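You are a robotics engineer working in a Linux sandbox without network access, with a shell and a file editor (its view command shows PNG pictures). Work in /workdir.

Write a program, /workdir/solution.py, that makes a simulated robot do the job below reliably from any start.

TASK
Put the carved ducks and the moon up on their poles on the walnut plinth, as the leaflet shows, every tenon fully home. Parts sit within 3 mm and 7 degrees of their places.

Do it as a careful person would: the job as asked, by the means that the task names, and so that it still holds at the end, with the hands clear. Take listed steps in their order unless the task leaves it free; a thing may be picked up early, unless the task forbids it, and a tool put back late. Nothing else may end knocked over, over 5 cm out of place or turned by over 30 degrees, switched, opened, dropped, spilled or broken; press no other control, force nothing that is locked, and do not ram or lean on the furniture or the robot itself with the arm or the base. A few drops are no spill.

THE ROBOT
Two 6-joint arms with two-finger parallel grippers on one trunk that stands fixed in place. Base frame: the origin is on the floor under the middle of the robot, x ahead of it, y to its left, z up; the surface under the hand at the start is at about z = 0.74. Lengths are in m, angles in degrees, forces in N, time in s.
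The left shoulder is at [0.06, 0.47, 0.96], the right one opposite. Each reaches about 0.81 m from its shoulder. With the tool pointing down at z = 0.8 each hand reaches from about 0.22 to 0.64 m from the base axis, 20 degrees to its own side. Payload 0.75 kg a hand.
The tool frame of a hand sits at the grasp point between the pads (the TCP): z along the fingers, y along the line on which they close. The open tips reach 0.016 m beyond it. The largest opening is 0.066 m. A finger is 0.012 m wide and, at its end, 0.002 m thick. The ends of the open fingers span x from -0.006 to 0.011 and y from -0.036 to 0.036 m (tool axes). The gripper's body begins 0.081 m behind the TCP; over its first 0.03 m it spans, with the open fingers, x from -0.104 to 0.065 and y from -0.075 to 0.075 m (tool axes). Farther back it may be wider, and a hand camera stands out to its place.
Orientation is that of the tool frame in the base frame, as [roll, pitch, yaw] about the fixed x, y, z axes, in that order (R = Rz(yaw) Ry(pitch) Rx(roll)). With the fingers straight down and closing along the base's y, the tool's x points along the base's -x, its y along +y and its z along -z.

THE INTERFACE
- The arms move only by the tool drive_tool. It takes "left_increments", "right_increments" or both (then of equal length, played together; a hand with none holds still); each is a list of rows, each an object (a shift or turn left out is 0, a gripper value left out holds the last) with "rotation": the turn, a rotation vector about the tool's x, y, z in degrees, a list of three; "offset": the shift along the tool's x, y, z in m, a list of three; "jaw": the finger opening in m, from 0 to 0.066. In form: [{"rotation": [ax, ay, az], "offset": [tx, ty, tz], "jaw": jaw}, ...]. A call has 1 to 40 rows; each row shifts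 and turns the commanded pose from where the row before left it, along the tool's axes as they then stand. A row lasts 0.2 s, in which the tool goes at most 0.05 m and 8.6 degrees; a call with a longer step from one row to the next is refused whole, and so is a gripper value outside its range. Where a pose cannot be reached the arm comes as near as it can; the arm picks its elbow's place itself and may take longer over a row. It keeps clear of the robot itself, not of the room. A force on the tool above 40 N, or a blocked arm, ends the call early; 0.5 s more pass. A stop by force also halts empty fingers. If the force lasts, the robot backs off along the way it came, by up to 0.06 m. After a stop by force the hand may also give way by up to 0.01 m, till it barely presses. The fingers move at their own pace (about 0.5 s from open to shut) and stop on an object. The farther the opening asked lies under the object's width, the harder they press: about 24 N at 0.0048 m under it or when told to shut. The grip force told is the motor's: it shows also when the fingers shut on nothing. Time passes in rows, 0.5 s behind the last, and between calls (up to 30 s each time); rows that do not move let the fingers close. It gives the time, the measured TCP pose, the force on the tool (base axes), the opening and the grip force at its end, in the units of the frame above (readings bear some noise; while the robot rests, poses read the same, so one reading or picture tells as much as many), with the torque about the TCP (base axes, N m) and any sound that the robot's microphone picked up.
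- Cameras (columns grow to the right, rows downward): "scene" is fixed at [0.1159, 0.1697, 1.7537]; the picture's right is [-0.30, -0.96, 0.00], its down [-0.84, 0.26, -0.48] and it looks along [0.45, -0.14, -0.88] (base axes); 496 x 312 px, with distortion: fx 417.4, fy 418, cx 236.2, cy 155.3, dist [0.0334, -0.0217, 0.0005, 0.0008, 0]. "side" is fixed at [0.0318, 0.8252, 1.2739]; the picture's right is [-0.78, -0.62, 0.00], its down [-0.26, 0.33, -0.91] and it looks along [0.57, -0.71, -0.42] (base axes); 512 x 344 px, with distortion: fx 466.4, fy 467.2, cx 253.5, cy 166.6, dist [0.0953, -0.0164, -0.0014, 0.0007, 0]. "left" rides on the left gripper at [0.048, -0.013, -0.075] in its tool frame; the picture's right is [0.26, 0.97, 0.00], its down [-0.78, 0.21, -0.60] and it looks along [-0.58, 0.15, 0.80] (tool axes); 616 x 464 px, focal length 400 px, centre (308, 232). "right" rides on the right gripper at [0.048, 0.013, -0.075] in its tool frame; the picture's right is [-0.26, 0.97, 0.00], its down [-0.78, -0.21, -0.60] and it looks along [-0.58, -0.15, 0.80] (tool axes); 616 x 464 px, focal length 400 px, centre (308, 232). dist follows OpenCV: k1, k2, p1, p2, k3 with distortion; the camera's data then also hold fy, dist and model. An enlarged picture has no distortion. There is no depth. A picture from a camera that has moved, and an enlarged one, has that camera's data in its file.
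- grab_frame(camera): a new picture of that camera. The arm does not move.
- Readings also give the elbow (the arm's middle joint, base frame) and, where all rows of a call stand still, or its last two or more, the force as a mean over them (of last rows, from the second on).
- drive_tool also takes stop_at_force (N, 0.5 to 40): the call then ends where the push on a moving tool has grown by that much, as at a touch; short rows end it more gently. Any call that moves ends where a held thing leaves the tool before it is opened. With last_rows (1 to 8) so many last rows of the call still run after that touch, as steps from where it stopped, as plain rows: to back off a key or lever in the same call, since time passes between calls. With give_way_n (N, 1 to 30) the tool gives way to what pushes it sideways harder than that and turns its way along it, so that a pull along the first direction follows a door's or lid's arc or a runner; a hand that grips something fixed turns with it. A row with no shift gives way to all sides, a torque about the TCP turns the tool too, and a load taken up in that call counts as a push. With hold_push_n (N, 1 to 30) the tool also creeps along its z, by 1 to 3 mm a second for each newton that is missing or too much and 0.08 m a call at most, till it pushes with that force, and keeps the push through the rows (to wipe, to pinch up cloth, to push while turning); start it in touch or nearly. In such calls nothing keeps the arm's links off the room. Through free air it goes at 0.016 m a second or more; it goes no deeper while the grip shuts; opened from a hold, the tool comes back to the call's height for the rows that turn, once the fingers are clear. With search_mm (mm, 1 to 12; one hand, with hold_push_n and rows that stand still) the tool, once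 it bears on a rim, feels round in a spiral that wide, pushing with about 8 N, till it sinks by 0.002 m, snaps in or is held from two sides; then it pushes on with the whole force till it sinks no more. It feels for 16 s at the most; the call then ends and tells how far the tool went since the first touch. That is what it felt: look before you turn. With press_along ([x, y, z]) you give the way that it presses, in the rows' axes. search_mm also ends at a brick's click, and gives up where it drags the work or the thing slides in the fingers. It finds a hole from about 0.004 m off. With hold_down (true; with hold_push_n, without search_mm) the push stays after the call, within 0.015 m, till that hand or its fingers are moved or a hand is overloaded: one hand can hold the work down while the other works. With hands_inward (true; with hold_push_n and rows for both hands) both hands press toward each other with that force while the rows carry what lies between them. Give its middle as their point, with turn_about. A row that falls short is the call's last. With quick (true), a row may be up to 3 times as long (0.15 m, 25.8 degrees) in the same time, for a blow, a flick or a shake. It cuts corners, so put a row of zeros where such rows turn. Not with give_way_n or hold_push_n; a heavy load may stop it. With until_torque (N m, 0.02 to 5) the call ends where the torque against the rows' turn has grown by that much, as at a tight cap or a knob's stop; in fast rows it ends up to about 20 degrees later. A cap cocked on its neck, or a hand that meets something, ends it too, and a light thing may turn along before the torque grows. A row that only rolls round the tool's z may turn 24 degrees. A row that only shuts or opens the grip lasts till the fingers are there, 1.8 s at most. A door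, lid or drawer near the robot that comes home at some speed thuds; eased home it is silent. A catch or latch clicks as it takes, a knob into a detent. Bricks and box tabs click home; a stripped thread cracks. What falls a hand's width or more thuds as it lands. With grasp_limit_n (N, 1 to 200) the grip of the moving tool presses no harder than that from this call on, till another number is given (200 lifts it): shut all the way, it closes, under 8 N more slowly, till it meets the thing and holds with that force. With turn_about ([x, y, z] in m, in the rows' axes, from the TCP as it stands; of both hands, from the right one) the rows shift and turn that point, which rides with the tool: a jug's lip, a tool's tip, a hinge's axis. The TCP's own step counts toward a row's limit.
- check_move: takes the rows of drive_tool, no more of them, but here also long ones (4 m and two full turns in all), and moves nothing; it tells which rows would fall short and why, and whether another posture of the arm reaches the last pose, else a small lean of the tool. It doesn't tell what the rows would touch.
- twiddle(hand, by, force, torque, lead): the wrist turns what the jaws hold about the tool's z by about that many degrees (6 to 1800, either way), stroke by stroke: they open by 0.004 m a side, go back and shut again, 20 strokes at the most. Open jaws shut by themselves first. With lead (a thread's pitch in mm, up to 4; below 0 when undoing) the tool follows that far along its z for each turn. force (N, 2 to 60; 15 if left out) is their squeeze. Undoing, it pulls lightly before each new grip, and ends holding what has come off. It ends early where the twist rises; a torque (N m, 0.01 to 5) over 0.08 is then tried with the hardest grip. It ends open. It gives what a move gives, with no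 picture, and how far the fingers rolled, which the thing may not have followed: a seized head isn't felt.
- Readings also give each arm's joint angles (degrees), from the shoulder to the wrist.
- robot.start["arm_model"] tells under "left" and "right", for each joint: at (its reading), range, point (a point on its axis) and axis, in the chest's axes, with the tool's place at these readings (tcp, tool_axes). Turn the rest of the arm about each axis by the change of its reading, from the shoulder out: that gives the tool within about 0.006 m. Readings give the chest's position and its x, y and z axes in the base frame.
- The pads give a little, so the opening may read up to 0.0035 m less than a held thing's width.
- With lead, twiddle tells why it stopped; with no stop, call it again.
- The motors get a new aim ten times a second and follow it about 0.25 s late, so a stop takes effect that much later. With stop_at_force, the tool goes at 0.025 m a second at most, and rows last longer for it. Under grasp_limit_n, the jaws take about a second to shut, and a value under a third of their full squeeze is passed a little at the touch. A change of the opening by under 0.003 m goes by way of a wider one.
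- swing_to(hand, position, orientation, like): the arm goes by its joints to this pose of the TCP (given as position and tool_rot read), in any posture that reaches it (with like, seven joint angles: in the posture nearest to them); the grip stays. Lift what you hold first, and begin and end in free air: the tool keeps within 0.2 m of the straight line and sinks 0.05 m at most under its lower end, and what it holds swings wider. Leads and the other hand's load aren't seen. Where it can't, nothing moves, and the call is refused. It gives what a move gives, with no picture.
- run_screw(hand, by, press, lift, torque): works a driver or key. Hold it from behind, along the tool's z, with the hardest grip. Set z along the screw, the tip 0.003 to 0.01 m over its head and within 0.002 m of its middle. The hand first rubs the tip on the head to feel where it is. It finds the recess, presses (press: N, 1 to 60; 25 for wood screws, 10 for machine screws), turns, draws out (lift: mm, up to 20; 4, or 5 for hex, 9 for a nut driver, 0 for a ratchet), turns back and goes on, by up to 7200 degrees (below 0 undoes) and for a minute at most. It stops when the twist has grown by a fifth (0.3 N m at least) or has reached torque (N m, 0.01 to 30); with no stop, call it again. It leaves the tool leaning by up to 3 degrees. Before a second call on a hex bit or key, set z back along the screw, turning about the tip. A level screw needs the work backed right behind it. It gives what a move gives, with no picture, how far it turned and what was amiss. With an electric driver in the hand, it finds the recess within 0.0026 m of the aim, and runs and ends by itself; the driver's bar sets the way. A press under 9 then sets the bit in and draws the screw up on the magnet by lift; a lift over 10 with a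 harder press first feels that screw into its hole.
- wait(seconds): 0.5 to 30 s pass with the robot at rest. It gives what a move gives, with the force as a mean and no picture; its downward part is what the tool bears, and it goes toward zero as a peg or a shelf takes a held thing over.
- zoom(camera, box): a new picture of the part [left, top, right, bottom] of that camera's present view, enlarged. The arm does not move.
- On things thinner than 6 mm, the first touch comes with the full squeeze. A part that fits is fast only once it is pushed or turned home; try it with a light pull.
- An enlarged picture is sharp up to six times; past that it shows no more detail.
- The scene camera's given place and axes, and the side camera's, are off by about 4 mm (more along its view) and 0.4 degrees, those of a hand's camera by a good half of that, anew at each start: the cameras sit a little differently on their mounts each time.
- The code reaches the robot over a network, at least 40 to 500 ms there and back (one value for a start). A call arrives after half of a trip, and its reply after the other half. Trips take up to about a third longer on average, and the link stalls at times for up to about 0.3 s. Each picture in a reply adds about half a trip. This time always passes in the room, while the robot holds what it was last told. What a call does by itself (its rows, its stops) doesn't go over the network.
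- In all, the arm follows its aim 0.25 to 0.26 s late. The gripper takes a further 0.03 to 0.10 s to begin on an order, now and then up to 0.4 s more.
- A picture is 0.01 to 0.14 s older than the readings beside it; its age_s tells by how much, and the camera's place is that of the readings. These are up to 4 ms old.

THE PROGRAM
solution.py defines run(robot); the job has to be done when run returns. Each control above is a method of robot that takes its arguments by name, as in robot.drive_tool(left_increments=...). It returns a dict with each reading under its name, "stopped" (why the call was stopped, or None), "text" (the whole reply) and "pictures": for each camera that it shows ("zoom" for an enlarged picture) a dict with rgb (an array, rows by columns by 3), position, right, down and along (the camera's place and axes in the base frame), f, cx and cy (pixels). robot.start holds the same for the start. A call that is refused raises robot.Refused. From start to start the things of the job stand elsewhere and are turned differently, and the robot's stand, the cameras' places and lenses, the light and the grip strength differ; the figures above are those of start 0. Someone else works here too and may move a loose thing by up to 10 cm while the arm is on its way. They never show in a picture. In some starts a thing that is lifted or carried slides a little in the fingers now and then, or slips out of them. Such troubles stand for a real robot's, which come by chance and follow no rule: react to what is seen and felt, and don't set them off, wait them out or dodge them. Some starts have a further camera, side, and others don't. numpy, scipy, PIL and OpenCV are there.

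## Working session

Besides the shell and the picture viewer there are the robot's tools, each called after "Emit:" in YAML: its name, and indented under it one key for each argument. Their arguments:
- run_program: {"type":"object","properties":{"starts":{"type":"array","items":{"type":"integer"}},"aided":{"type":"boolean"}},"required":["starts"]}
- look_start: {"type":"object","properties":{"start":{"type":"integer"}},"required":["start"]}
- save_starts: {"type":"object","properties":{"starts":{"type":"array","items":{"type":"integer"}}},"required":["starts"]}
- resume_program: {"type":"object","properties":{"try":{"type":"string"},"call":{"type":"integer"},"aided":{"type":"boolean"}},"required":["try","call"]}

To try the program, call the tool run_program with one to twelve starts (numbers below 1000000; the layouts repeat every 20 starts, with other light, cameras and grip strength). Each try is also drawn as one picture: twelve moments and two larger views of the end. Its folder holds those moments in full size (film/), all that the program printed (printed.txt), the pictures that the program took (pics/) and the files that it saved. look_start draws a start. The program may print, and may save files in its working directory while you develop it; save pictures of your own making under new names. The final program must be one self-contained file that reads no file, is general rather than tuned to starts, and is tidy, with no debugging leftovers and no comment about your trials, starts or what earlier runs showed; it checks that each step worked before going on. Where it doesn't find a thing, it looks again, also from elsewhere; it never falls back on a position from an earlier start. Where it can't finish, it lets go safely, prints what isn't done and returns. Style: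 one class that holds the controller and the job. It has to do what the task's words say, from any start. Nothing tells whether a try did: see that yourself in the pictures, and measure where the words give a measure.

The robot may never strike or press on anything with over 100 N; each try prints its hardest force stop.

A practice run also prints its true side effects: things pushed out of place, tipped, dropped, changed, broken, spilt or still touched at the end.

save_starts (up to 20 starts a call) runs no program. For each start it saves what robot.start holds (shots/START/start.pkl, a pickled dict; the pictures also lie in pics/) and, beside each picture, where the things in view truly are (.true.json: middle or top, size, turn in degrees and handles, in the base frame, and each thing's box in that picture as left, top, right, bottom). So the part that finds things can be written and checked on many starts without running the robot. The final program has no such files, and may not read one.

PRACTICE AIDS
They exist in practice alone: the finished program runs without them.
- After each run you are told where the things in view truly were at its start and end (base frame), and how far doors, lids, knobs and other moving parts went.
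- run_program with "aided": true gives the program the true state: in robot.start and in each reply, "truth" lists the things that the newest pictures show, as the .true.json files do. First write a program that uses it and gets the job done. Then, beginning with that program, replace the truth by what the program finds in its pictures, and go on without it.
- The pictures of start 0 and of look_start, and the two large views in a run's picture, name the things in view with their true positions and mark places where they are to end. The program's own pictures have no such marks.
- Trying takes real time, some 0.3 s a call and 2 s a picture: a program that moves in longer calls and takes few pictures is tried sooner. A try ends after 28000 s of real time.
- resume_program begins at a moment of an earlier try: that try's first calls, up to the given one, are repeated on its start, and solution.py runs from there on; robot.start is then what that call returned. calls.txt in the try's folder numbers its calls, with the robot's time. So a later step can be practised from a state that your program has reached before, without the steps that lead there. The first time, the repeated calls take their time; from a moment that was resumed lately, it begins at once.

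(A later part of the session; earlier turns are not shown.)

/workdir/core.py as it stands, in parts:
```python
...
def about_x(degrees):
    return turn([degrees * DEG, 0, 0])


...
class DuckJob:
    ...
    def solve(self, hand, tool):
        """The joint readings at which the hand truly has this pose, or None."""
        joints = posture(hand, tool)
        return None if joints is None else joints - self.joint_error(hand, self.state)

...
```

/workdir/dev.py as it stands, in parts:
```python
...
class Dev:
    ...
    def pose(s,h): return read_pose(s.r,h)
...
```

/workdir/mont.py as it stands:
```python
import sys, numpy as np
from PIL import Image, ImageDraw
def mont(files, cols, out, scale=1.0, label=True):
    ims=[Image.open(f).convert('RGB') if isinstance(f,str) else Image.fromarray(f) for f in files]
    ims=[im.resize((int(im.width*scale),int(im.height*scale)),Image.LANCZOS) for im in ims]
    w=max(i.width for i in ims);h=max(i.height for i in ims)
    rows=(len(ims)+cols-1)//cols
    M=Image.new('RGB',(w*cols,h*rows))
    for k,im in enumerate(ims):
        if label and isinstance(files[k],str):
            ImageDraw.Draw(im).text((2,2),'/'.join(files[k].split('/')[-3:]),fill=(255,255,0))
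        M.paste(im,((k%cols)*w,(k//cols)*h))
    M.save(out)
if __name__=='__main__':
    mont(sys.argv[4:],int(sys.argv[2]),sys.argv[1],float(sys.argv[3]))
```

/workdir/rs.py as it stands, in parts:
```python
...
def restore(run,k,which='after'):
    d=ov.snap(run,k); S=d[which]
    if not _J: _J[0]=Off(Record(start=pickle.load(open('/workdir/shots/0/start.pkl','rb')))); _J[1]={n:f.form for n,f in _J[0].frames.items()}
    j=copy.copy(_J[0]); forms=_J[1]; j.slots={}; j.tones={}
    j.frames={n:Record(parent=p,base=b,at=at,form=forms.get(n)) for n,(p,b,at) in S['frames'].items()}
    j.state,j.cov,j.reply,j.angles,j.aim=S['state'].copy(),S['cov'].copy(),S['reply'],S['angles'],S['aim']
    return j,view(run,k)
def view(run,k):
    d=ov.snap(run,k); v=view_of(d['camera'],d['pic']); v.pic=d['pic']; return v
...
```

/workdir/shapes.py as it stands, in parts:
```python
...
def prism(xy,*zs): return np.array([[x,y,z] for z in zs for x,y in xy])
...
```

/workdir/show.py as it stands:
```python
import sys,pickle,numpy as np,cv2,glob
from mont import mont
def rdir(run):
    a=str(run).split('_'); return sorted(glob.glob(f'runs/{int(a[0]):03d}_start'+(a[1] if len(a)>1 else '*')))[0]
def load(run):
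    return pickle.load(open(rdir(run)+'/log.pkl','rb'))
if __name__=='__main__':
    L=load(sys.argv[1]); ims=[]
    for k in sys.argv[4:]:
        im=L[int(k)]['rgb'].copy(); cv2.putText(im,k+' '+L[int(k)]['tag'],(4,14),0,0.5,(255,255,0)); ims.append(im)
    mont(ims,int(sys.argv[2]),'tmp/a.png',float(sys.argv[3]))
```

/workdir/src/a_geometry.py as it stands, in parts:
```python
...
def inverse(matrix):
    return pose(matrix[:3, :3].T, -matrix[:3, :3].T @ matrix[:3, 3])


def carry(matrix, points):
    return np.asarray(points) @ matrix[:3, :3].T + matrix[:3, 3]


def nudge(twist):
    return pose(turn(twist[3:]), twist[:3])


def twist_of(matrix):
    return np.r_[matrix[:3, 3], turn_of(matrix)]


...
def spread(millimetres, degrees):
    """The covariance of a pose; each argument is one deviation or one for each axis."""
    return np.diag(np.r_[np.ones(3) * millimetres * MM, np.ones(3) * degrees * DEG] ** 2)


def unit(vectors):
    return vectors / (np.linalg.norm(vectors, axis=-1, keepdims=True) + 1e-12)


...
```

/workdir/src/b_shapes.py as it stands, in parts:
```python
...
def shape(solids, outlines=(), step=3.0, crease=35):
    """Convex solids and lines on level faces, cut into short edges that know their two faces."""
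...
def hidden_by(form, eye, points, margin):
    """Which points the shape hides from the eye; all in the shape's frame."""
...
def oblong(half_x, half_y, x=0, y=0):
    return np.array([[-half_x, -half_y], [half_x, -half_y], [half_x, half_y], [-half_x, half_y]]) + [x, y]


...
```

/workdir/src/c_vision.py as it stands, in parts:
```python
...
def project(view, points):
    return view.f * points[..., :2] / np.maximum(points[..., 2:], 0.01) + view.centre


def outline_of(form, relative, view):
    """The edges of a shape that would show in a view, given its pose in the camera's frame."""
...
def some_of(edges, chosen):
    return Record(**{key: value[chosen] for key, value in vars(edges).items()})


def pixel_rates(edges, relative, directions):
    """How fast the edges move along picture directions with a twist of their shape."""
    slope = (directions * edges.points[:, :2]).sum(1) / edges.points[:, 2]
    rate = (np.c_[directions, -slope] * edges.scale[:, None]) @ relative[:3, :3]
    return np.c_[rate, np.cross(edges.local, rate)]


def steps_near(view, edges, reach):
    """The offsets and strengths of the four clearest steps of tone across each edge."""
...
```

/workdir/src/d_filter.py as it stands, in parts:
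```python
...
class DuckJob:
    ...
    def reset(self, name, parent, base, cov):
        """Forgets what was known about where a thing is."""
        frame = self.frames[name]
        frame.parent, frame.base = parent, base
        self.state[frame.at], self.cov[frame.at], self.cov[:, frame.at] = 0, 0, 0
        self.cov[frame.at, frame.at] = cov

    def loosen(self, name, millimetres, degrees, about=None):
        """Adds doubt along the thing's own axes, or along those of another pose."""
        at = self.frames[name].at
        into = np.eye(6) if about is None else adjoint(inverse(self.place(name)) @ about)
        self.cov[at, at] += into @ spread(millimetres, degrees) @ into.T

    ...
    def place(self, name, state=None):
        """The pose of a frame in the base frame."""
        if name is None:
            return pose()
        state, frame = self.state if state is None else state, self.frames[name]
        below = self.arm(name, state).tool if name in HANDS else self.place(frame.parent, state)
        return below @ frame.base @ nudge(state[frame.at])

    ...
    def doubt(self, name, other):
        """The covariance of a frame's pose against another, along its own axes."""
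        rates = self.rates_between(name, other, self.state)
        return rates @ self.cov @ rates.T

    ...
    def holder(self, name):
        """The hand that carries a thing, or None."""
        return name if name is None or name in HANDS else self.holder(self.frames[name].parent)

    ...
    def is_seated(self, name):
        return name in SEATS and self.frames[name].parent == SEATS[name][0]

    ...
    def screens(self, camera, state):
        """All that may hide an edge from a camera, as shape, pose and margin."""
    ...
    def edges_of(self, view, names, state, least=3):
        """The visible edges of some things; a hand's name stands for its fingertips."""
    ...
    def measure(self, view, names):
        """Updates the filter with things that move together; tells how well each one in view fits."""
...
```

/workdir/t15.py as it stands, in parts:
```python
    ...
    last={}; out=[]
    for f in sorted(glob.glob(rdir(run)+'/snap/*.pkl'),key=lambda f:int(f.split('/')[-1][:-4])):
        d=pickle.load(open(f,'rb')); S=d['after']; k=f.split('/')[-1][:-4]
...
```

View /workdir/tmp/a.png

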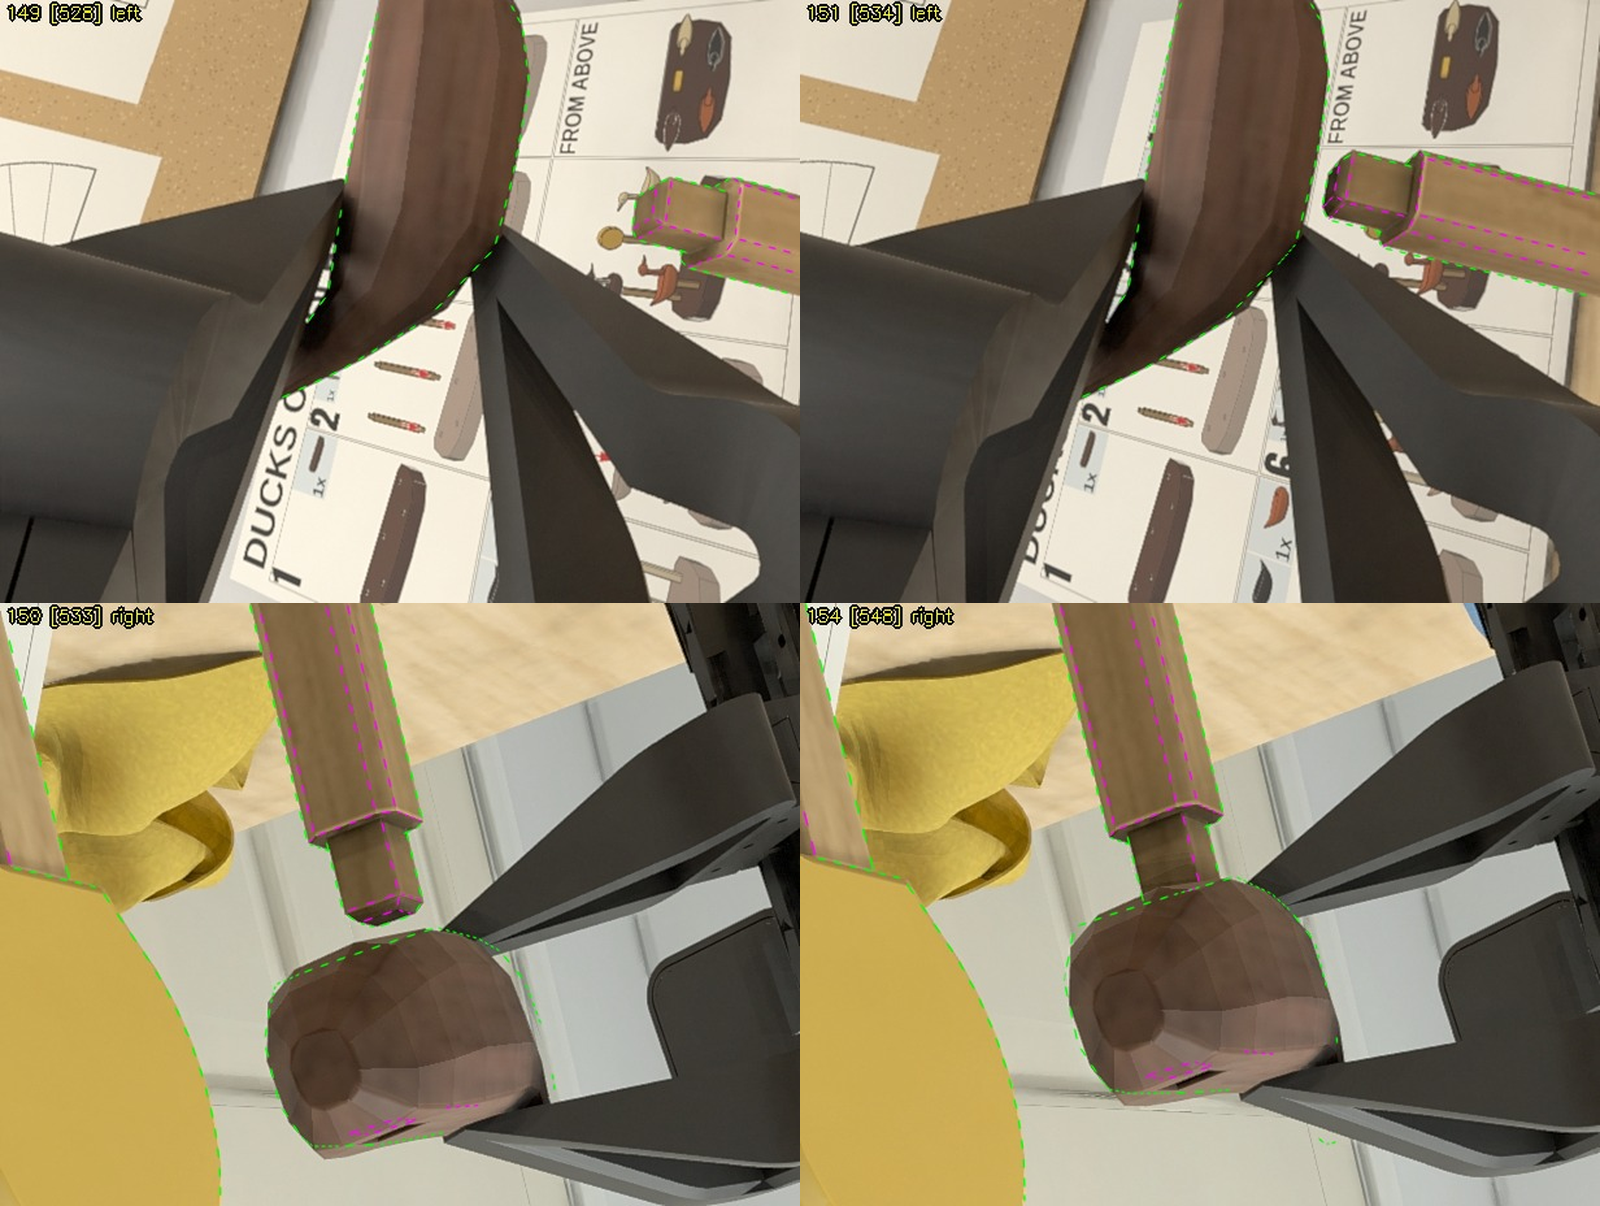

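```bash
cd /workdir && cat > t30.py <<'E'
"joint fit of a held part in several views, over rolls"
from rs import *
import sys
run,n=sys.argv[1:3]; ks=[int(k) for k in sys.argv[3:]]
j,_=restore(run,ks[-1]); V=[view(run,k) for k in ks]; h=j.holder(n); S=j.state.copy(),j.cov.copy(); W=inverse(j.place(h))@j.place(n); F=j.frames[n]
for roll in range(-20,21,5):
    j.state,j.cov=S[0].copy(),S[1].copy(); c=pose(None,[0,0,.014])
    j.reset(n,h,W@c@pose(about_x(roll))@inverse(c),spread(2,3))
    for r in range(2):
        sh=[j.measure(v,[n]).get(n,0) for v in V]
        if r==0: j.loosen(n,.5,1.5)
    print(roll,np.array(sh),twist_of(inverse(W)@inverse(j.place(h))@j.place(n))*U,'closing axis in part',(inverse(j.place(n))@j.place(h))[:3,1])
E
python3 t30.py 26_58 "walnut body" 150 151; python3 t30.py 26_58 "walnut body" 154 155
```

```text
-20 [0.48 0.42] [  1.36  -4.1   -0.33 -19.43  -2.63  -3.04] closing axis in part [-0.03  0.43 -0.9 ]
-15 [0.57 0.78] [ 0.42 -0.97 -0.3  -4.2   0.1  -1.08] closing axis in part [ 0.02  0.18 -0.98]
-10 [0.59 0.8 ] [ 0.39 -0.8  -0.26 -3.59  0.04 -1.03] closing axis in part [ 0.02  0.17 -0.98]
-5 [0.69 0.68] [ 0.62  1.85 -0.07  3.03 -1.48 -2.03] closing axis in part [-0.    0.06 -1.  ]
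0 [0.71 0.75] [ 0.11  1.76  0.17  2.81 -0.46 -1.7 ] closing axis in part [ 0.01  0.06 -1.  ]
5 [0.72 0.71] [ 1.74  2.28  0.    4.53 -2.1  -2.2 ] closing axis in part [-0.01  0.03 -1.  ]
10 [0.72 0.71] [ 1.57  2.4   0.03  4.76 -2.01 -2.12] closing axis in part [-0.01  0.03 -1.  ]
15 [0.7  0.71] [ 1.65  2.43  0.02  5.03 -2.06 -2.  ] closing axis in part [-0.01  0.02 -1.  ]
20 [0.71 0.68] [ 1.32  2.65  0.07  5.93 -1.89 -1.76] closing axis in part [-0.01  0.01 -1.  ]
-20 [0.41 0.77] [  1.44  -3.43  -0.91 -14.74   0.95  -2.74] closing axis in part [ 0.03  0.36 -0.93]
-15 [0.41 0.72] [  1.08  -2.4   -0.53 -10.43   0.26  -1.29] closing axis in part [ 0.03  0.29 -0.96]
-10 [0.5  0.74] [ 0.04 -0.76 -0.08 -3.97  0.1  -1.58] closing axis in part [ 0.03  0.18 -0.98]
-5 [0.85 0.61] [ 2.4   0.6   0.37  4.93 -3.33 -0.48] closing axis in part [-0.03  0.03 -1.  ]
0 [0.85 0.61] [ 2.47  0.65  0.36  4.99 -3.35 -0.51] closing axis in part [-0.03  0.02 -1.  ]
5 [0.85 0.61] [ 2.5   0.7   0.36  5.03 -3.36 -0.51] closing axis in part [-0.03  0.02 -1.  ]
10 [0.84 0.6 ] [ 2.49  0.75  0.37  5.03 -3.32 -0.55] closing axis in part [-0.03  0.02 -1.  ]
15 [0.84 0.6 ] [ 2.56  0.79  0.37  5.06 -3.35 -0.55] closing axis in part [-0.03  0.02 -1.  ]
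20 [0.62 0.46] [ 2.8   2.85 -0.13 13.06 -2.46 -1.55] closing axis in part [-0.01 -0.12 -0.99]
```

```bash
cd /workdir && for s in 41 46 49 55 58; do echo "== $s"; grep -E "route .* body|in hand|FAIL|mount .*body|seated" runs/026_start$s/notes.txt | awk '/route .* body.*->/{r=$0} /in hand/{h=$0} /mount .* body/{print substr(r,1,24), substr(r,index(r,"->")), substr(h,index(h,"hand")+5,42); m=1} /seated/{if(m) print "    ok"; m=0} /FAIL/{if(m) print "    FAIL"; m=0}' | paste - - ; done
```

```text
== 41
[376] route pale body 0. -> left (26, 0, 15.4) [-0.63  2.42  0.2  -0.25 -1.01  1.33] [0.2	    ok
[666] route walnut body  -> left (-11.5, 0, 13.7) [-0.7   1.66 -0.43 -4.02  1.31  1.4 ] [0.4	    FAIL
[666] route walnut body  -> left (-11.5, 0, 13.7) [-0.7   1.66 -0.43 -4.02  1.31  1.4 ] [0.4	    FAIL
[666] route walnut body  -> left (-11.5, 0, 13.7) [-0.7   1.66 -0.43 -4.02  1.31  1.4 ] [0.4	    FAIL
[666] route walnut body  -> left (-11.5, 0, 13.7) [-0.1   0.71 -2.18 -4.2   0.63  2.79] [0.4	    ok
[1305] route black body  -> left (26, 0, 15.4) [-0.37  2.82  1.32 -0.49  0.29 -0.3 ] [0.2	    ok
[1388] route cherry body -> left (-11.5, 0, 13.7) [-1.17  0.15 -0.2   0.29  0.7  -0.01] [0.2	    ok
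== 46
[407] route walnut body  -> left (-11.5, 0, 13.7) [-0.79 -0.57 -0.5  -3.98  0.99  0.69] [0.4	    FAIL
[407] route walnut body  -> left (-11.5, 0, 13.7) [-0.79 -0.57 -0.5  -3.98  0.99  0.69] [0.4	    ok
[730] route black body 1 -> left (26, 0, 15.4) [-0.65 -1.03  0.62 -0.31 -1.06 -0.3 ] [0.3	    ok
[809] route cherry body  -> left (-11.5, 0, 13.7) [-1.5  -0.15 -0.42 -2.38  1.03  0.84] [0.3	    FAIL
[809] route cherry body  -> left (-11.5, 0, 13.7) [-1.5  -0.15 -0.42 -2.38  1.03  0.84] [0.3	    FAIL
[809] route cherry body  -> left (-11.5, 0, 13.7) [-1.5  -0.15 -0.42 -2.38  1.03  0.84] [0.3	    FAIL
[809] route cherry body  -> left (-11.5, 0, 13.7) [ 0.98 -1.54 -0.28 -0.3   0.48 -1.09] [0.2	    ok
== 49
[454] route walnut body  -> left (-11.5, 0, 13.7) [-1.31 -2.08 -0.5  -5.42 -0.19 -0.04] [0.3	    ok
[655] route black body 1 -> left (26, 0, 15.4) [ 1.23  0.88  0.63  0.88 -1.42 -0.17] [0.3	    ok
[794] route cherry body  -> left (-11.5, 0, 13.7) [ 0.64  0.68 -0.35  0.13  0.15 -0.05] [0.5	    ok
== 55
[336] route pale body 1. -> left (26, 0, 15.4) [ 0.45  1.47 -0.09  1.13 -1.35 -0.17] [0.2	    ok
[587] route walnut body  -> left (10, 0, 14) [-1.39 -0.12  0.45 -0.35 -0.03  0.18] [0.5	    ok
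[800] route black body 2 -> right (-11.5, 0, 13.7) [ 0.03  0.95 -0.43  0.59  0.27  0.06] [0.4	    ok
[880] route cherry body  -> left (-11.5, 0, 13.7) [-0.6   1.67 -0.55 -3.19  1.75  1.25] [0.4	    ok
== 58
[324] route pale body 0. -> left (26, 0, 15.4) [ 1.02 -0.54  0.41 -0.09 -1.55  0.56] [0.3	    ok
[494] route walnut body  -> left (-11.5, 0, 13.7) [-2.06 -0.19 -0.45 -4.99  1.06  0.86] [0.3	    FAIL
[494] route walnut body  -> left (-11.5, 0, 13.7) [-2.06 -0.19 -0.45 -4.99  1.06  0.86] [0.3	    FAIL
[494] route walnut body  -> left (-11.5, 0, 13.7) [-2.06 -0.19 -0.45 -4.99  1.06  0.86] [0.3	    FAIL
[984] route walnut body  -> left (26, 0, 15.4) [ 0.63  0.26  1.23  0.26 -0.46  0.08] [0.3	    ok
[1178] route black body  -> left (26, 0, 15.4) [ 0.71  1.74 -0.42 -0.44 -1.67  0.16] [0.2	    ok
[1281] route cherry body -> left (-11.5, 0, 13.7) [ 0.43 -3.51  0.68  0.01 -0.33  0.07] [0.3	    ok
```

```bash
cd /workdir && cat > t31.py <<'E'
"list snapshots in which a body is large; dump crops"
from rs import *
import glob,sys
L=[]
for st in (41,46,49,55,58,43,52):
    run=f'26_{st}'
    for f in sorted(glob.glob(rdir(run)+'/snap/*.pkl')):
        d=pickle.load(open(f,'rb')); k=int(f.split('/')[-1][:-4])
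        if not any('body' in n and v>.5 for n,v in d['shares'].items()): continue
        j,v=restore(run,k); C=inverse(j.place(v.camera+' camera'))
        for n,sh in d['shares'].items():
            if 'body' in n and sh>.5:
                R=C@j.place(n); p=carry(R,[0,0,.015]); sc=v.f/p[2]/1000
                if sc>2.8:
                    e=j.edges_of(v,[n],j.state).get(n)
                    if e is not None: L.append((run,k,n,v.camera,sc,float(sh),e.portion.sum(),unit(inverse(R)[:3,3]-[0,0,.015]),project(v,p),j.holder(n),d['after']['reply']['time_s']))
pickle.dump(L,open('tmp/bodies.pkl','wb')); print(len(L))
E
time python3 t31.py; cat > t32.py <<'E'
from rs import *
from mont import mont
L=pickle.load(open('tmp/bodies.pkl','rb')); ims=[]
for d in ([1,0,0],[1,0,.6],[0,-1,0],[-1,0,.3],[0,0,1],[-.6,.5,.6],[0,.6,-.8],[.7,.3,-.5],[-.6,.5,-.4]):
    d=unit(np.array(d,float)); b=max([l for l in L if 'black' not in l[2]],key=lambda l:6*np.dot(np.abs(l[7])*[np.sign(l[7][0]),np.sign(d[1]) or 1,np.sign(l[7][2])],d)+l[6]+.1*min(l[4],6))
    im=view(b[0],b[1]).pic['rgb']; r=48*b[4]; M=np.array([[260/r,0,260-b[8][0]*260/r],[0,260/r,260-b[8][1]*260/r]])
    im=cv2.warpAffine(im,M,(520,520),flags=cv2.INTER_CUBIC); im=(255*(im/255.)**.7).astype(np.uint8); ims.append(im); print(b[:5],b[7])
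mont(ims,3,'tmp/a.png',1)
E
python3 t32.py
```

```text
914
('26_55', 209, 'walnut body', 'right', np.float64(4.605373623426657)) [ 0.94 -0.3   0.13]
('26_58', 409, 'cherry body', 'right', np.float64(3.3308199790712476)) [0.85 0.08 0.51]
('26_58', 305, 'walnut body', 'left', np.float64(4.5057696986925535)) [ 0.04 -0.99 -0.14]
('26_55', 216, 'walnut body', 'left', np.float64(3.519348241194906)) [-0.93  0.1   0.36]
('26_55', 175, 'walnut body', 'right', np.float64(4.443616403792901)) [-0.16  0.12  0.98]
('26_41', 148, 'pale body', 'right', np.float64(3.3802987909854294)) [-0.72  0.51  0.48]
('26_41', 289, 'walnut body', 'side', np.float64(3.3987932824493896)) [-0.15 -0.67 -0.73]
('26_58', 107, 'pale body', 'left', np.float64(3.455311969421531)) [ 0.79  0.59 -0.14]
('26_46', 415, 'cherry body', 'left', np.float64(3.877275582115625)) [-0.54 -0.83 -0.14]
real	1m9.809s
user	0m58.933s
sys	0m6.310s
```

View /workdir/tmp/a.png

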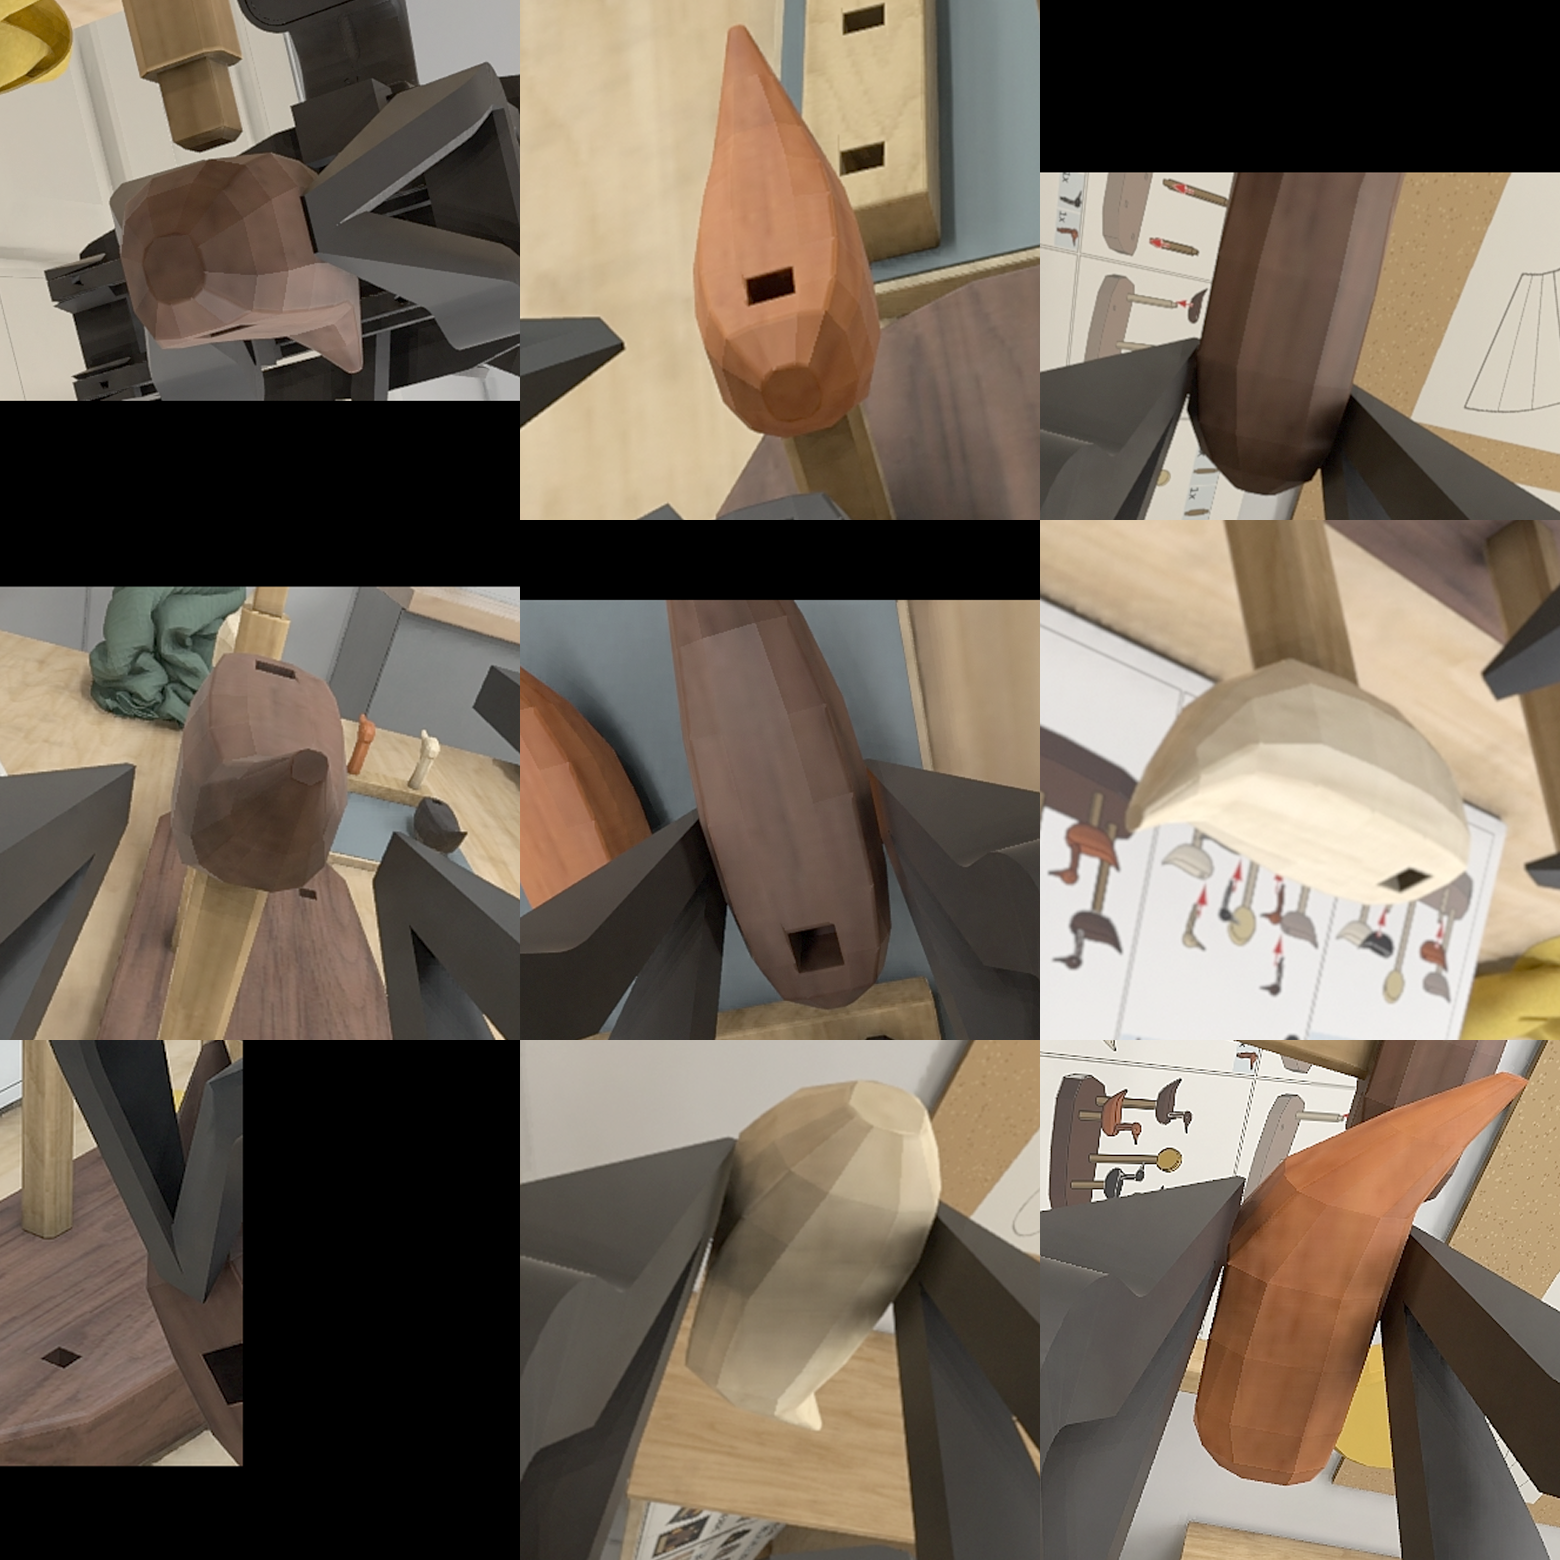

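```bash
cd /workdir && cat > fit2.py <<'E'
"fit shape parameters to many snapshots (pose free per view)"
from rs import *
from scipy.spatial import cKDTree
import glob
def collect(piece,least,runs):
    L=[]
    for run in runs:
        for f in sorted(glob.glob(rdir(run)+'/snap/*.pkl')):
            d=pickle.load(open(f,'rb')); k=int(f.split('/')[-1][:-4])
            if not any(piece in n and v>.55 for n,v in d['shares'].items()): continue
            j,v=restore(run,k); C=inverse(j.place(v.camera+' camera'))
            for n,sh in d['shares'].items():
                if piece in n and sh>.55:
                    c=j.frames[n].form.centre; R=C@j.place(n); p=carry(R,c); sc=v.f/p[2]/1000
                    if sc>least:
                        e=j.edges_of(v,[n],j.state).get(n)
                        if e is not None: L.append((run,k,n,v.camera,sc,float(sh),e.portion.sum(),unit(inverse(R)[:3,3]-c),project(v,p),j.holder(n),d['after']['reply']['time_s']))
    return L
def prepare(L,count):
    "diverse subset; keeps cropped tones and the screens"
    L=[l for l in L if l[6]>.3 and l[5]>.6]; D=np.array([l[7] for l in L])*1; D[:,1]=np.abs(D[:,1]); q=np.array([l[6]*min(l[4],5)*(.6 if 'black' in l[2] else 1) for l in L]); dens=np.ones(len(L))*.5; out=[]
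    for _ in range(min(count,len(L))):
        i=int(np.argmax(q/dens)); q[i]=0; dens+=np.exp((D@D[i]-1)/.03); out.append(L[i])
    V=[]
    for l in out:
        j,v=restore(l[0],l[1]); n=l[2]; cam=j.place(v.camera+' camera'); r=int(j.frames[n].form.radius*1000*l[4]*1.3+20)
        lo=np.clip(l[8].astype(int)-r,0,v.size-12); hi=np.clip(l[8].astype(int)+r,lo+12,v.size)
        w=Record(camera=v.camera,tones=v.tones[lo[1]:hi[1],lo[0]:hi[0]].astype(np.float16),f=v.f,centre=v.centre-lo,size=hi-lo)
        scr=[(f,inverse(cam)@W,m) for f,W,m in j.screens(v.camera,j.state) if not np.allclose(W,j.place(n))]
        pin=j.is_seated(n) or j.frames[n].parent in('board','rack')
        cov=j.doubt(n,v.camera+' camera')*2+(spread(.15,.3) if j.is_seated(n) else spread([.7,.7,.15],[.3,.3,1]) if pin else spread(1.5,3))
        V.append(Record(l=l,view=w,screens=scr,R0=inverse(cam)@j.place(n),xi=np.zeros(6),cov=cov))
    return V
def tie(form,solids):
    "for each edge sample the two vertices and the share between them"
    P=np.vstack(solids)*MM; own=np.concatenate([[i]*len(s) for i,s in enumerate(solids)]); out=[]
    for m,s,dr in zip(form.middle,form.span,form.drawn):
        u=unit(s); a=(P-m)@u; on=np.nonzero(np.linalg.norm(P-m-a[:,None]*u,axis=1)<2e-7)[0]
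        lo,hi=on[a[on]<0],on[a[on]>0]
        if dr or not len(lo) or not len(hi): out.append((0,0,0,0)); continue
        i,k=lo[np.argmax(a[lo])],hi[np.argmin(a[hi])]; t=-a[i]/(a[k]-a[i]); out.append((i,k,1-t,t))
    return np.array(out)
def fit(V,make,theta,sd,widths=(2,1.2,.8,.6,.6),crease=55,quiet=False):
    t0=theta.copy(); n=len(theta)
    for width in widths:
        solids,outl=make(theta); form=shape(solids,outl,crease=crease); T=tie(form,solids); tree=cKDTree(form.middle); P=np.vstack(solids)
        dP=np.stack([(np.vstack(make(theta+np.eye(n)[i]*1e-4)[0])-P)/1e-4 for i in range(n)],-1)*MM
        dM=dP[T[:,0].astype(int)]*T[:,2,None,None]+dP[T[:,1].astype(int)]*T[:,3,None,None]; terms=[]
        for o in V:
            v=Record(**vars(o.view)); v.tones=v.tones.astype(np.float32); R=o.R0@nudge(o.xi); e=outline_of(form,R,v); pts=carry(R,e.lifted); sh=np.ones(len(pts),bool)
            for f,W,m in o.screens+[(form,R,0)]:
                B=inverse(W); sh[sh]=~hidden_by(f,B[:3,3],carry(B,pts[sh]),m)
            e=some_of(e,sh)
            if len(e.weight)<8: continue
            sig=np.hypot(width,.12*MM*np.median(e.scale)); J=pixel_rates(e,R,e.normal)
            terms.append((o,e,sig,np.c_[J,e.rim],np.einsum('ni,nij->nj',J[:,:3],dM[tree.query(e.local)[1]]),*steps_near(v,e,int(3*sig+3))))
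        d=np.zeros(n); X=[np.zeros(7) for _ in terms]
        for it in range(5):
            H=np.diag(1/sd**2); g=(t0-theta)/sd**2; back=[]; S=[]
            for (o,e,sig,A,B,off,st),x in zip(terms,X):
                miss=off-(A@x+B@d)[:,None]; lk=st*np.exp(-.5*(miss/sig)**2); tot=lk.sum(1); w=e.weight*tot/(tot+.1); o.share=w.sum()/e.weight.sum(); y=(lk*off).sum(1)/(tot+1e-12)
                o.rms=np.sqrt((w*(y-A@x-B@d)**2).sum()/w.sum())/np.median(e.scale)/MM; w=w/(2*sig**2)
                Pi=np.zeros((7,7)); Pi[:6,:6]=np.linalg.inv(o.cov); Pi[6,6]=1/.3**2
                N=np.linalg.inv((A.T*w)@A+Pi); C=(A.T*w)@B; b=(A.T*w)@y-Pi@np.r_[o.xi,0]
                H+=(B.T*w)@B-C.T@N@C; g+=(B.T*w)@y-C.T@N@b; back.append((N,C,b)); S.append((o.share,o.rms))
            d=np.linalg.solve(H,g); X=[N@(b-C@d) for N,C,b in back]
        for (o,*_),x in zip(terms,X): o.xi=o.xi+x[:6]
        theta=theta+d
        if not quiet: print(width,'share/rms',np.mean(S,0).round(3).tolist(),'step',np.abs(d).max().round(2),flush=True)
    return theta,np.sqrt(np.diag(np.linalg.inv(H)))
E
cat > t33.py <<'E'
from fit2 import *
V=prepare(pickle.load(open('tmp/bodies.pkl','rb')),260); pickle.dump(V,open('/tmp/Vbody.pkl','wb'))
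ribs = [(45.7, 12.7, 23.0, 5.0), (38.7, 7.2, 28.3, 11.2), (30.8, 3.0, 29.5, 14.1), (18.7, 0, 29.4, 15.6),
            (1.4, 0, 28.3, 15.5), (-11.3, 0.6, 27.0, 14.0), (-23.8, 8.4, 26.4, 10.9), (-36.0, 21.4, 31.5, 6.0),
            (-45.3, 33.6, 37.0, 2.0)]
section = [(0.37, 1), (0.8, 0.9), (1, 0.39), (1, -0.52), (0.78, -0.99), (0.4, -1)]
th=np.array([[x]+[v for y,z in section for v in (y*h,(lo+hi+z*(hi-lo))/2)] for x,lo,hi,h in ribs]).ravel()
OUT=[(prism(oblong(4.15, 4.15, NECK_SEAT[0]), NECK_SEAT[2]), 1),(prism(oblong(5.15, 5.15, BODY_MORTISE), 0), -1)]
def make(t):
    R=[[(r[0],s*y,z) for y,z in r[1:].reshape(-1,2) for s in(-1,1)] for r in t.reshape(-1,13)]
    return [np.vstack(R[:-2]),np.vstack(R[-3:-1]),np.vstack(R[-2:])],OUT
th,sd=fit(V,make,th,np.ones(len(th))*1.5,(2.5,2,1.5,1.2,1,.8,.6,.6))
np.set_printoptions(precision=1,linewidth=200); print(th.reshape(-1,13)); print(sd.reshape(-1,13)); pickle.dump(th,open('tmp/th_body.pkl','wb'))
E
time python3 t33.py
```

```text
2.5 share/rms [0.896, 0.177] step 2.19
2 share/rms [0.892, 0.148] step 2.19
1.5 share/rms [0.886, 0.13] step 1.96
1.2 share/rms [0.882, 0.118] step 3.08
1 share/rms [0.875, 0.111] step 2.71
0.8 share/rms [0.868, 0.105] step 1.91
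0.6 share/rms [0.857, 0.099] step 1.27
0.6 share/rms [0.85, 0.101] step 1.37
[[ 45.7   1.7  23.    3.9  21.9   4.9  19.3   4.9  15.4   4.   13.4   1.6  12. ]
 [ 38.8   4.3  28.1   8.8  27.2  11.2  21.8  11.2  12.2   8.6   6.9   4.5   7.2]
 [ 30.7   5.2  29.5  11.1  28.2  14.1  21.6  14.    9.3  10.7   2.4   5.6   3. ]
 [ 18.9   7.   28.6  12.3  28.   15.5  20.4  15.5   6.7  12.3   0.1   6.2   0. ]
 [  2.9   5.7  28.3  12.4  26.9  15.5  19.8  15.6   6.2  12.4   0.2   6.2   0. ]
 [-11.2   5.2  27.   11.2  25.5  14.   19.1  14.1   7.4  11.2   0.8   4.9   0.2]
 [-24.2   3.8  27.8   8.7  25.3  10.6  21.5  10.7  13.    8.7   9.    4.4   6.6]
 [-35.6   3.2  31.7   4.6  31.2   6.   28.5   6.2  23.6   5.   21.3   2.6  20. ]
 [-45.3   0.7  37.1   1.6  36.6   1.9  35.6   1.9  34.8   1.4  33.5   0.8  33.6]]
[[0.  0.3 0.1 0.2 0.2 0.1 0.5 0.1 0.5 0.3 0.3 0.5 0.1]
 [0.1 0.3 0.  0.1 0.1 0.  0.2 0.1 0.2 0.1 0.  1.5 1.5]
 [0.1 1.5 1.5 0.1 0.  0.  0.1 0.  0.1 0.  0.  1.5 1.5]
 [0.1 0.4 0.1 0.1 0.  0.  0.1 0.  0.2 0.  0.  1.5 1.5]
 [0.2 1.5 1.5 0.1 0.1 0.  0.1 0.  0.2 0.1 0.  1.5 1.5]
 [0.1 1.5 1.5 0.1 0.2 0.  0.2 0.  0.2 0.  0.1 0.9 0.1]
 [0.1 0.2 0.1 0.1 0.1 0.1 0.2 0.1 0.2 0.1 0.2 0.4 0.1]
 [0.2 1.2 0.2 0.1 0.1 0.1 0.3 0.1 0.3 0.2 0.3 0.4 0.3]
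 [0.1 0.1 0.1 0.1 0.1 0.3 1.2 0.  0.2 0.1 0.1 1.5 1.5]]
real	0m47.040s
user	0m51.390s
sys	0m2.394s
```

```bash
cd /workdir && cat > t34.py <<'E'
from fit2 import *
V=pickle.load(open('/tmp/Vbody.pkl','rb'))
OUT=[(prism(oblong(4.15, 4.15, NECK_SEAT[0]), NECK_SEAT[2]), 1),(prism(oblong(5.15, 5.15, BODY_MORTISE), 0), -1)]
ribs=[(45.7,17.5,5.5,4.9),(38.8,17,12,11.2),(30.7,15.45,15.4,14.1),(18.9,13.55,17,15.5),(2.9,13,17,15.5),(-11.2,13.3,15,14),(-24.2,17.2,10.6,10.7),(-35.6,26,6,6.1),(-45.3,35.2,1.9,1.9)]
def rings(t):
    a,b,top=t[-3:]; sec=[(a,1),(b,b),(1,a),(1,-a),(b,-b),(a,-1)]
    return [[(x,y*w,np.clip(zc+z*h,0,top if x>0 else 99)) for y,z in sec] for x,zc,h,w in t[:-3].reshape(-1,4)]
def solids(R):
    R=[[(x,s*y,z) for x,y,z in r for s in(-1,1)] for r in R]; return [np.vstack(R[:-2]),np.vstack(R[-3:-1]),np.vstack(R[-2:])],OUT
th=np.r_[np.ravel(ribs),.4,.8,28.2]
th,sd=fit(V,lambda t:solids(rings(t)),th,np.r_[np.ones(36)*1.,.05,.05,.5],(2,1.2,.8,.6,.6))
np.set_printoptions(precision=2,linewidth=200); print(np.c_[th[:-3].reshape(-1,4),sd[:-3].reshape(-1,4)],th[-3:])
t2=np.array([[r[0][0]]+[v for _,y,z in r for v in(y,z)] for r in rings(th)]).ravel()
t2,sd=fit(V,lambda t:solids([[(r[0],y,z) for y,z in r[1:].reshape(-1,2)] for r in t.reshape(-1,13)]),t2,np.ones(len(t2))*.3,(1,.8,.6,.6))
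np.set_printoptions(precision=1,linewidth=200); print(t2.reshape(-1,13)); pickle.dump((th,t2),open('tmp/th_body.pkl','wb'))
E
time python3 t34.py
```

```text
2 share/rms [0.899, 0.137] step 1.19
1.2 share/rms [0.891, 0.107] step 0.19
0.8 share/rms [0.882, 0.1] step 0.08
0.6 share/rms [0.874, 0.094] step 0.26
0.6 share/rms [0.874, 0.093] step 0.08
[[ 45.74  17.53   5.36   4.89   0.04   0.04   0.06   0.06]
 [ 38.74  17.02  12.66  11.19   0.05   0.03   0.03   0.03]
 [ 30.72  15.54  15.93  14.09   0.06   0.06   0.1    0.02]
 [ 18.61  13.44  18.05  15.55   0.12   0.07   0.1    0.02]
 [  2.56  12.79  17.67  15.58   0.18   0.07   0.09   0.02]
 [-11.2   12.82  15.25  14.15   0.08   0.03   0.03   0.02]
 [-24.19  16.99  10.6   10.73   0.09   0.04   0.03   0.03]
 [-35.27  25.54   6.27   6.29   0.25   0.21   0.1    0.1 ]
 [-45.31  35.04   1.89   1.9    0.06   0.06   0.04   0.02]] [ 0.38  0.8  28.08]
1 share/rms [0.889, 0.099] step 0.44
0.8 share/rms [0.884, 0.095] step 0.29
0.6 share/rms [0.876, 0.091] step 0.27
0.6 share/rms [0.875, 0.091] step 0.22
[[ 45.7   1.8  22.9   3.9  21.8   4.9  19.4   4.9  15.5   3.9  13.3   1.8  12.2]
 [ 38.8   4.2  28.1   8.8  27.2  11.2  21.8  11.2  12.3   8.8   7.    4.1   4.4]
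 [ 30.7   5.3  28.1  11.2  28.1  14.1  21.6  14.1   9.5  11.1   2.9   5.3   0.1]
 [ 18.7   5.9  28.1  12.4  27.8  15.5  20.4  15.6   6.8  12.3   0.1   5.9  -0. ]
 [  2.7   5.9  28.1  12.4  26.9  15.6  19.7  15.6   6.2  12.3   0.1   5.9   0.2]
 [-11.2   5.1  28.1  11.3  25.4  14.1  18.9  14.1   7.3  11.2   0.7   5.3   0.2]
 [-24.1   4.1  27.6   8.7  25.4  10.7  21.1  10.7  13.    8.6   8.8   4.1   6.5]
 [-35.2   2.5  31.9   5.1  30.5   6.3  28.    6.4  23.2   5.1  20.7   2.5  19.3]
 [-45.3   0.8  37.    1.7  36.5   1.9  35.7   1.9  34.5   1.5  33.5   0.7  33.4]]
real	0m49.153s
user	0m46.378s
sys	0m0.662s
```

```bash
cd /workdir && cat > t35.py <<'E'
from fit2 import *
from mont import mont
import sys
piece=sys.argv[1]
L=collect(piece,2.8,[f'26_{s}' for s in (41,46,49,55,58,43,52)]); pickle.dump(L,open(f'tmp/{piece}s.pkl','wb')); print(len(L)); ims=[]
for d in ([1,0,0],[1,0,.6],[0,-1,0],[-1,0,.3],[0,0,1],[-.6,.5,.6],[0,.6,-.8],[.7,.3,-.5],[-.6,.5,-.4]):
    d=unit(np.array(d,float)); b=max([l for l in L if 'black' not in l[2] and l[5]>.7],key=lambda l:4*np.dot(np.abs(l[7])*[np.sign(l[7][0]),np.sign(d[1]) or 1,np.sign(l[7][2])],d)+1.5*l[6]+.2*min(l[4],6))
    j,v=restore(b[0],b[1]); im=v.pic['rgb']; r=38*b[4]; M=np.array([[240/r,0,240-b[8][0]*240/r],[0,240/r,240-b[8][1]*240/r]])
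    im=cv2.warpAffine(im,M,(480,480),flags=cv2.INTER_CUBIC); im=(255*(im/255.)**.8).astype(np.uint8)
    for p in j.edges_of(v,[b[2]],j.state)[b[2]].pixels: cv2.circle(im,tuple(int(x) for x in np.round((M@np.r_[p,1])*8)),8,(0,255,0),-1,cv2.LINE_AA,3)
    ims.append(im); print(b[:4],b[7])
mont(ims,3,f'tmp/{piece}.png',1)
E
(python3 t35.py moon > tmp/d0.txt &); python3 t35.py head; sleep 3; cat tmp/d0.txt
```

```text
370
('26_46', 437, 'cherry head', 'right') [ 0.9  -0.05  0.42]
('26_46', 437, 'cherry head', 'right') [ 0.9  -0.05  0.42]
('26_55', 602, 'walnut head', 'right') [0.21 0.97 0.09]
('26_46', 477, 'walnut head', 'side') [-0.86 -0.42  0.29]
('26_55', 543, 'walnut head', 'right') [-0.12 -0.16  0.98]
('26_55', 597, 'walnut head', 'right') [-0.68 -0.34  0.65]
('26_58', 464, 'cherry head', 'side') [-0.26 -0.48 -0.84]
('26_55', 634, 'pale head', 'left') [ 0.68  0.71 -0.19]
('26_58', 464, 'cherry head', 'side') [-0.26 -0.48 -0.84]
308
('26_49', 132, 'moon', 'right') [ 0.97 -0.15  0.18]
('26_58', 135, 'moon', 'right') [ 0.84 -0.29  0.45]
('26_46', 131, 'moon', 'left') [ 0.11 -0.99  0.06]
('26_55', 120, 'moon', 'left') [-0.96 -0.12  0.26]
('26_49', 127, 'moon', 'left') [-0.11 -0.03  0.99]
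('26_41', 195, 'moon', 'left') [-0.17  0.56  0.81]
('26_52', 193, 'moon', 'left') [-0.18  0.14 -0.97]
('26_52', 233, 'moon', 'left') [ 0.68 -0.13 -0.72]
('26_58', 307, 'moon', 'left') [-0.77 -0.61 -0.19]
```

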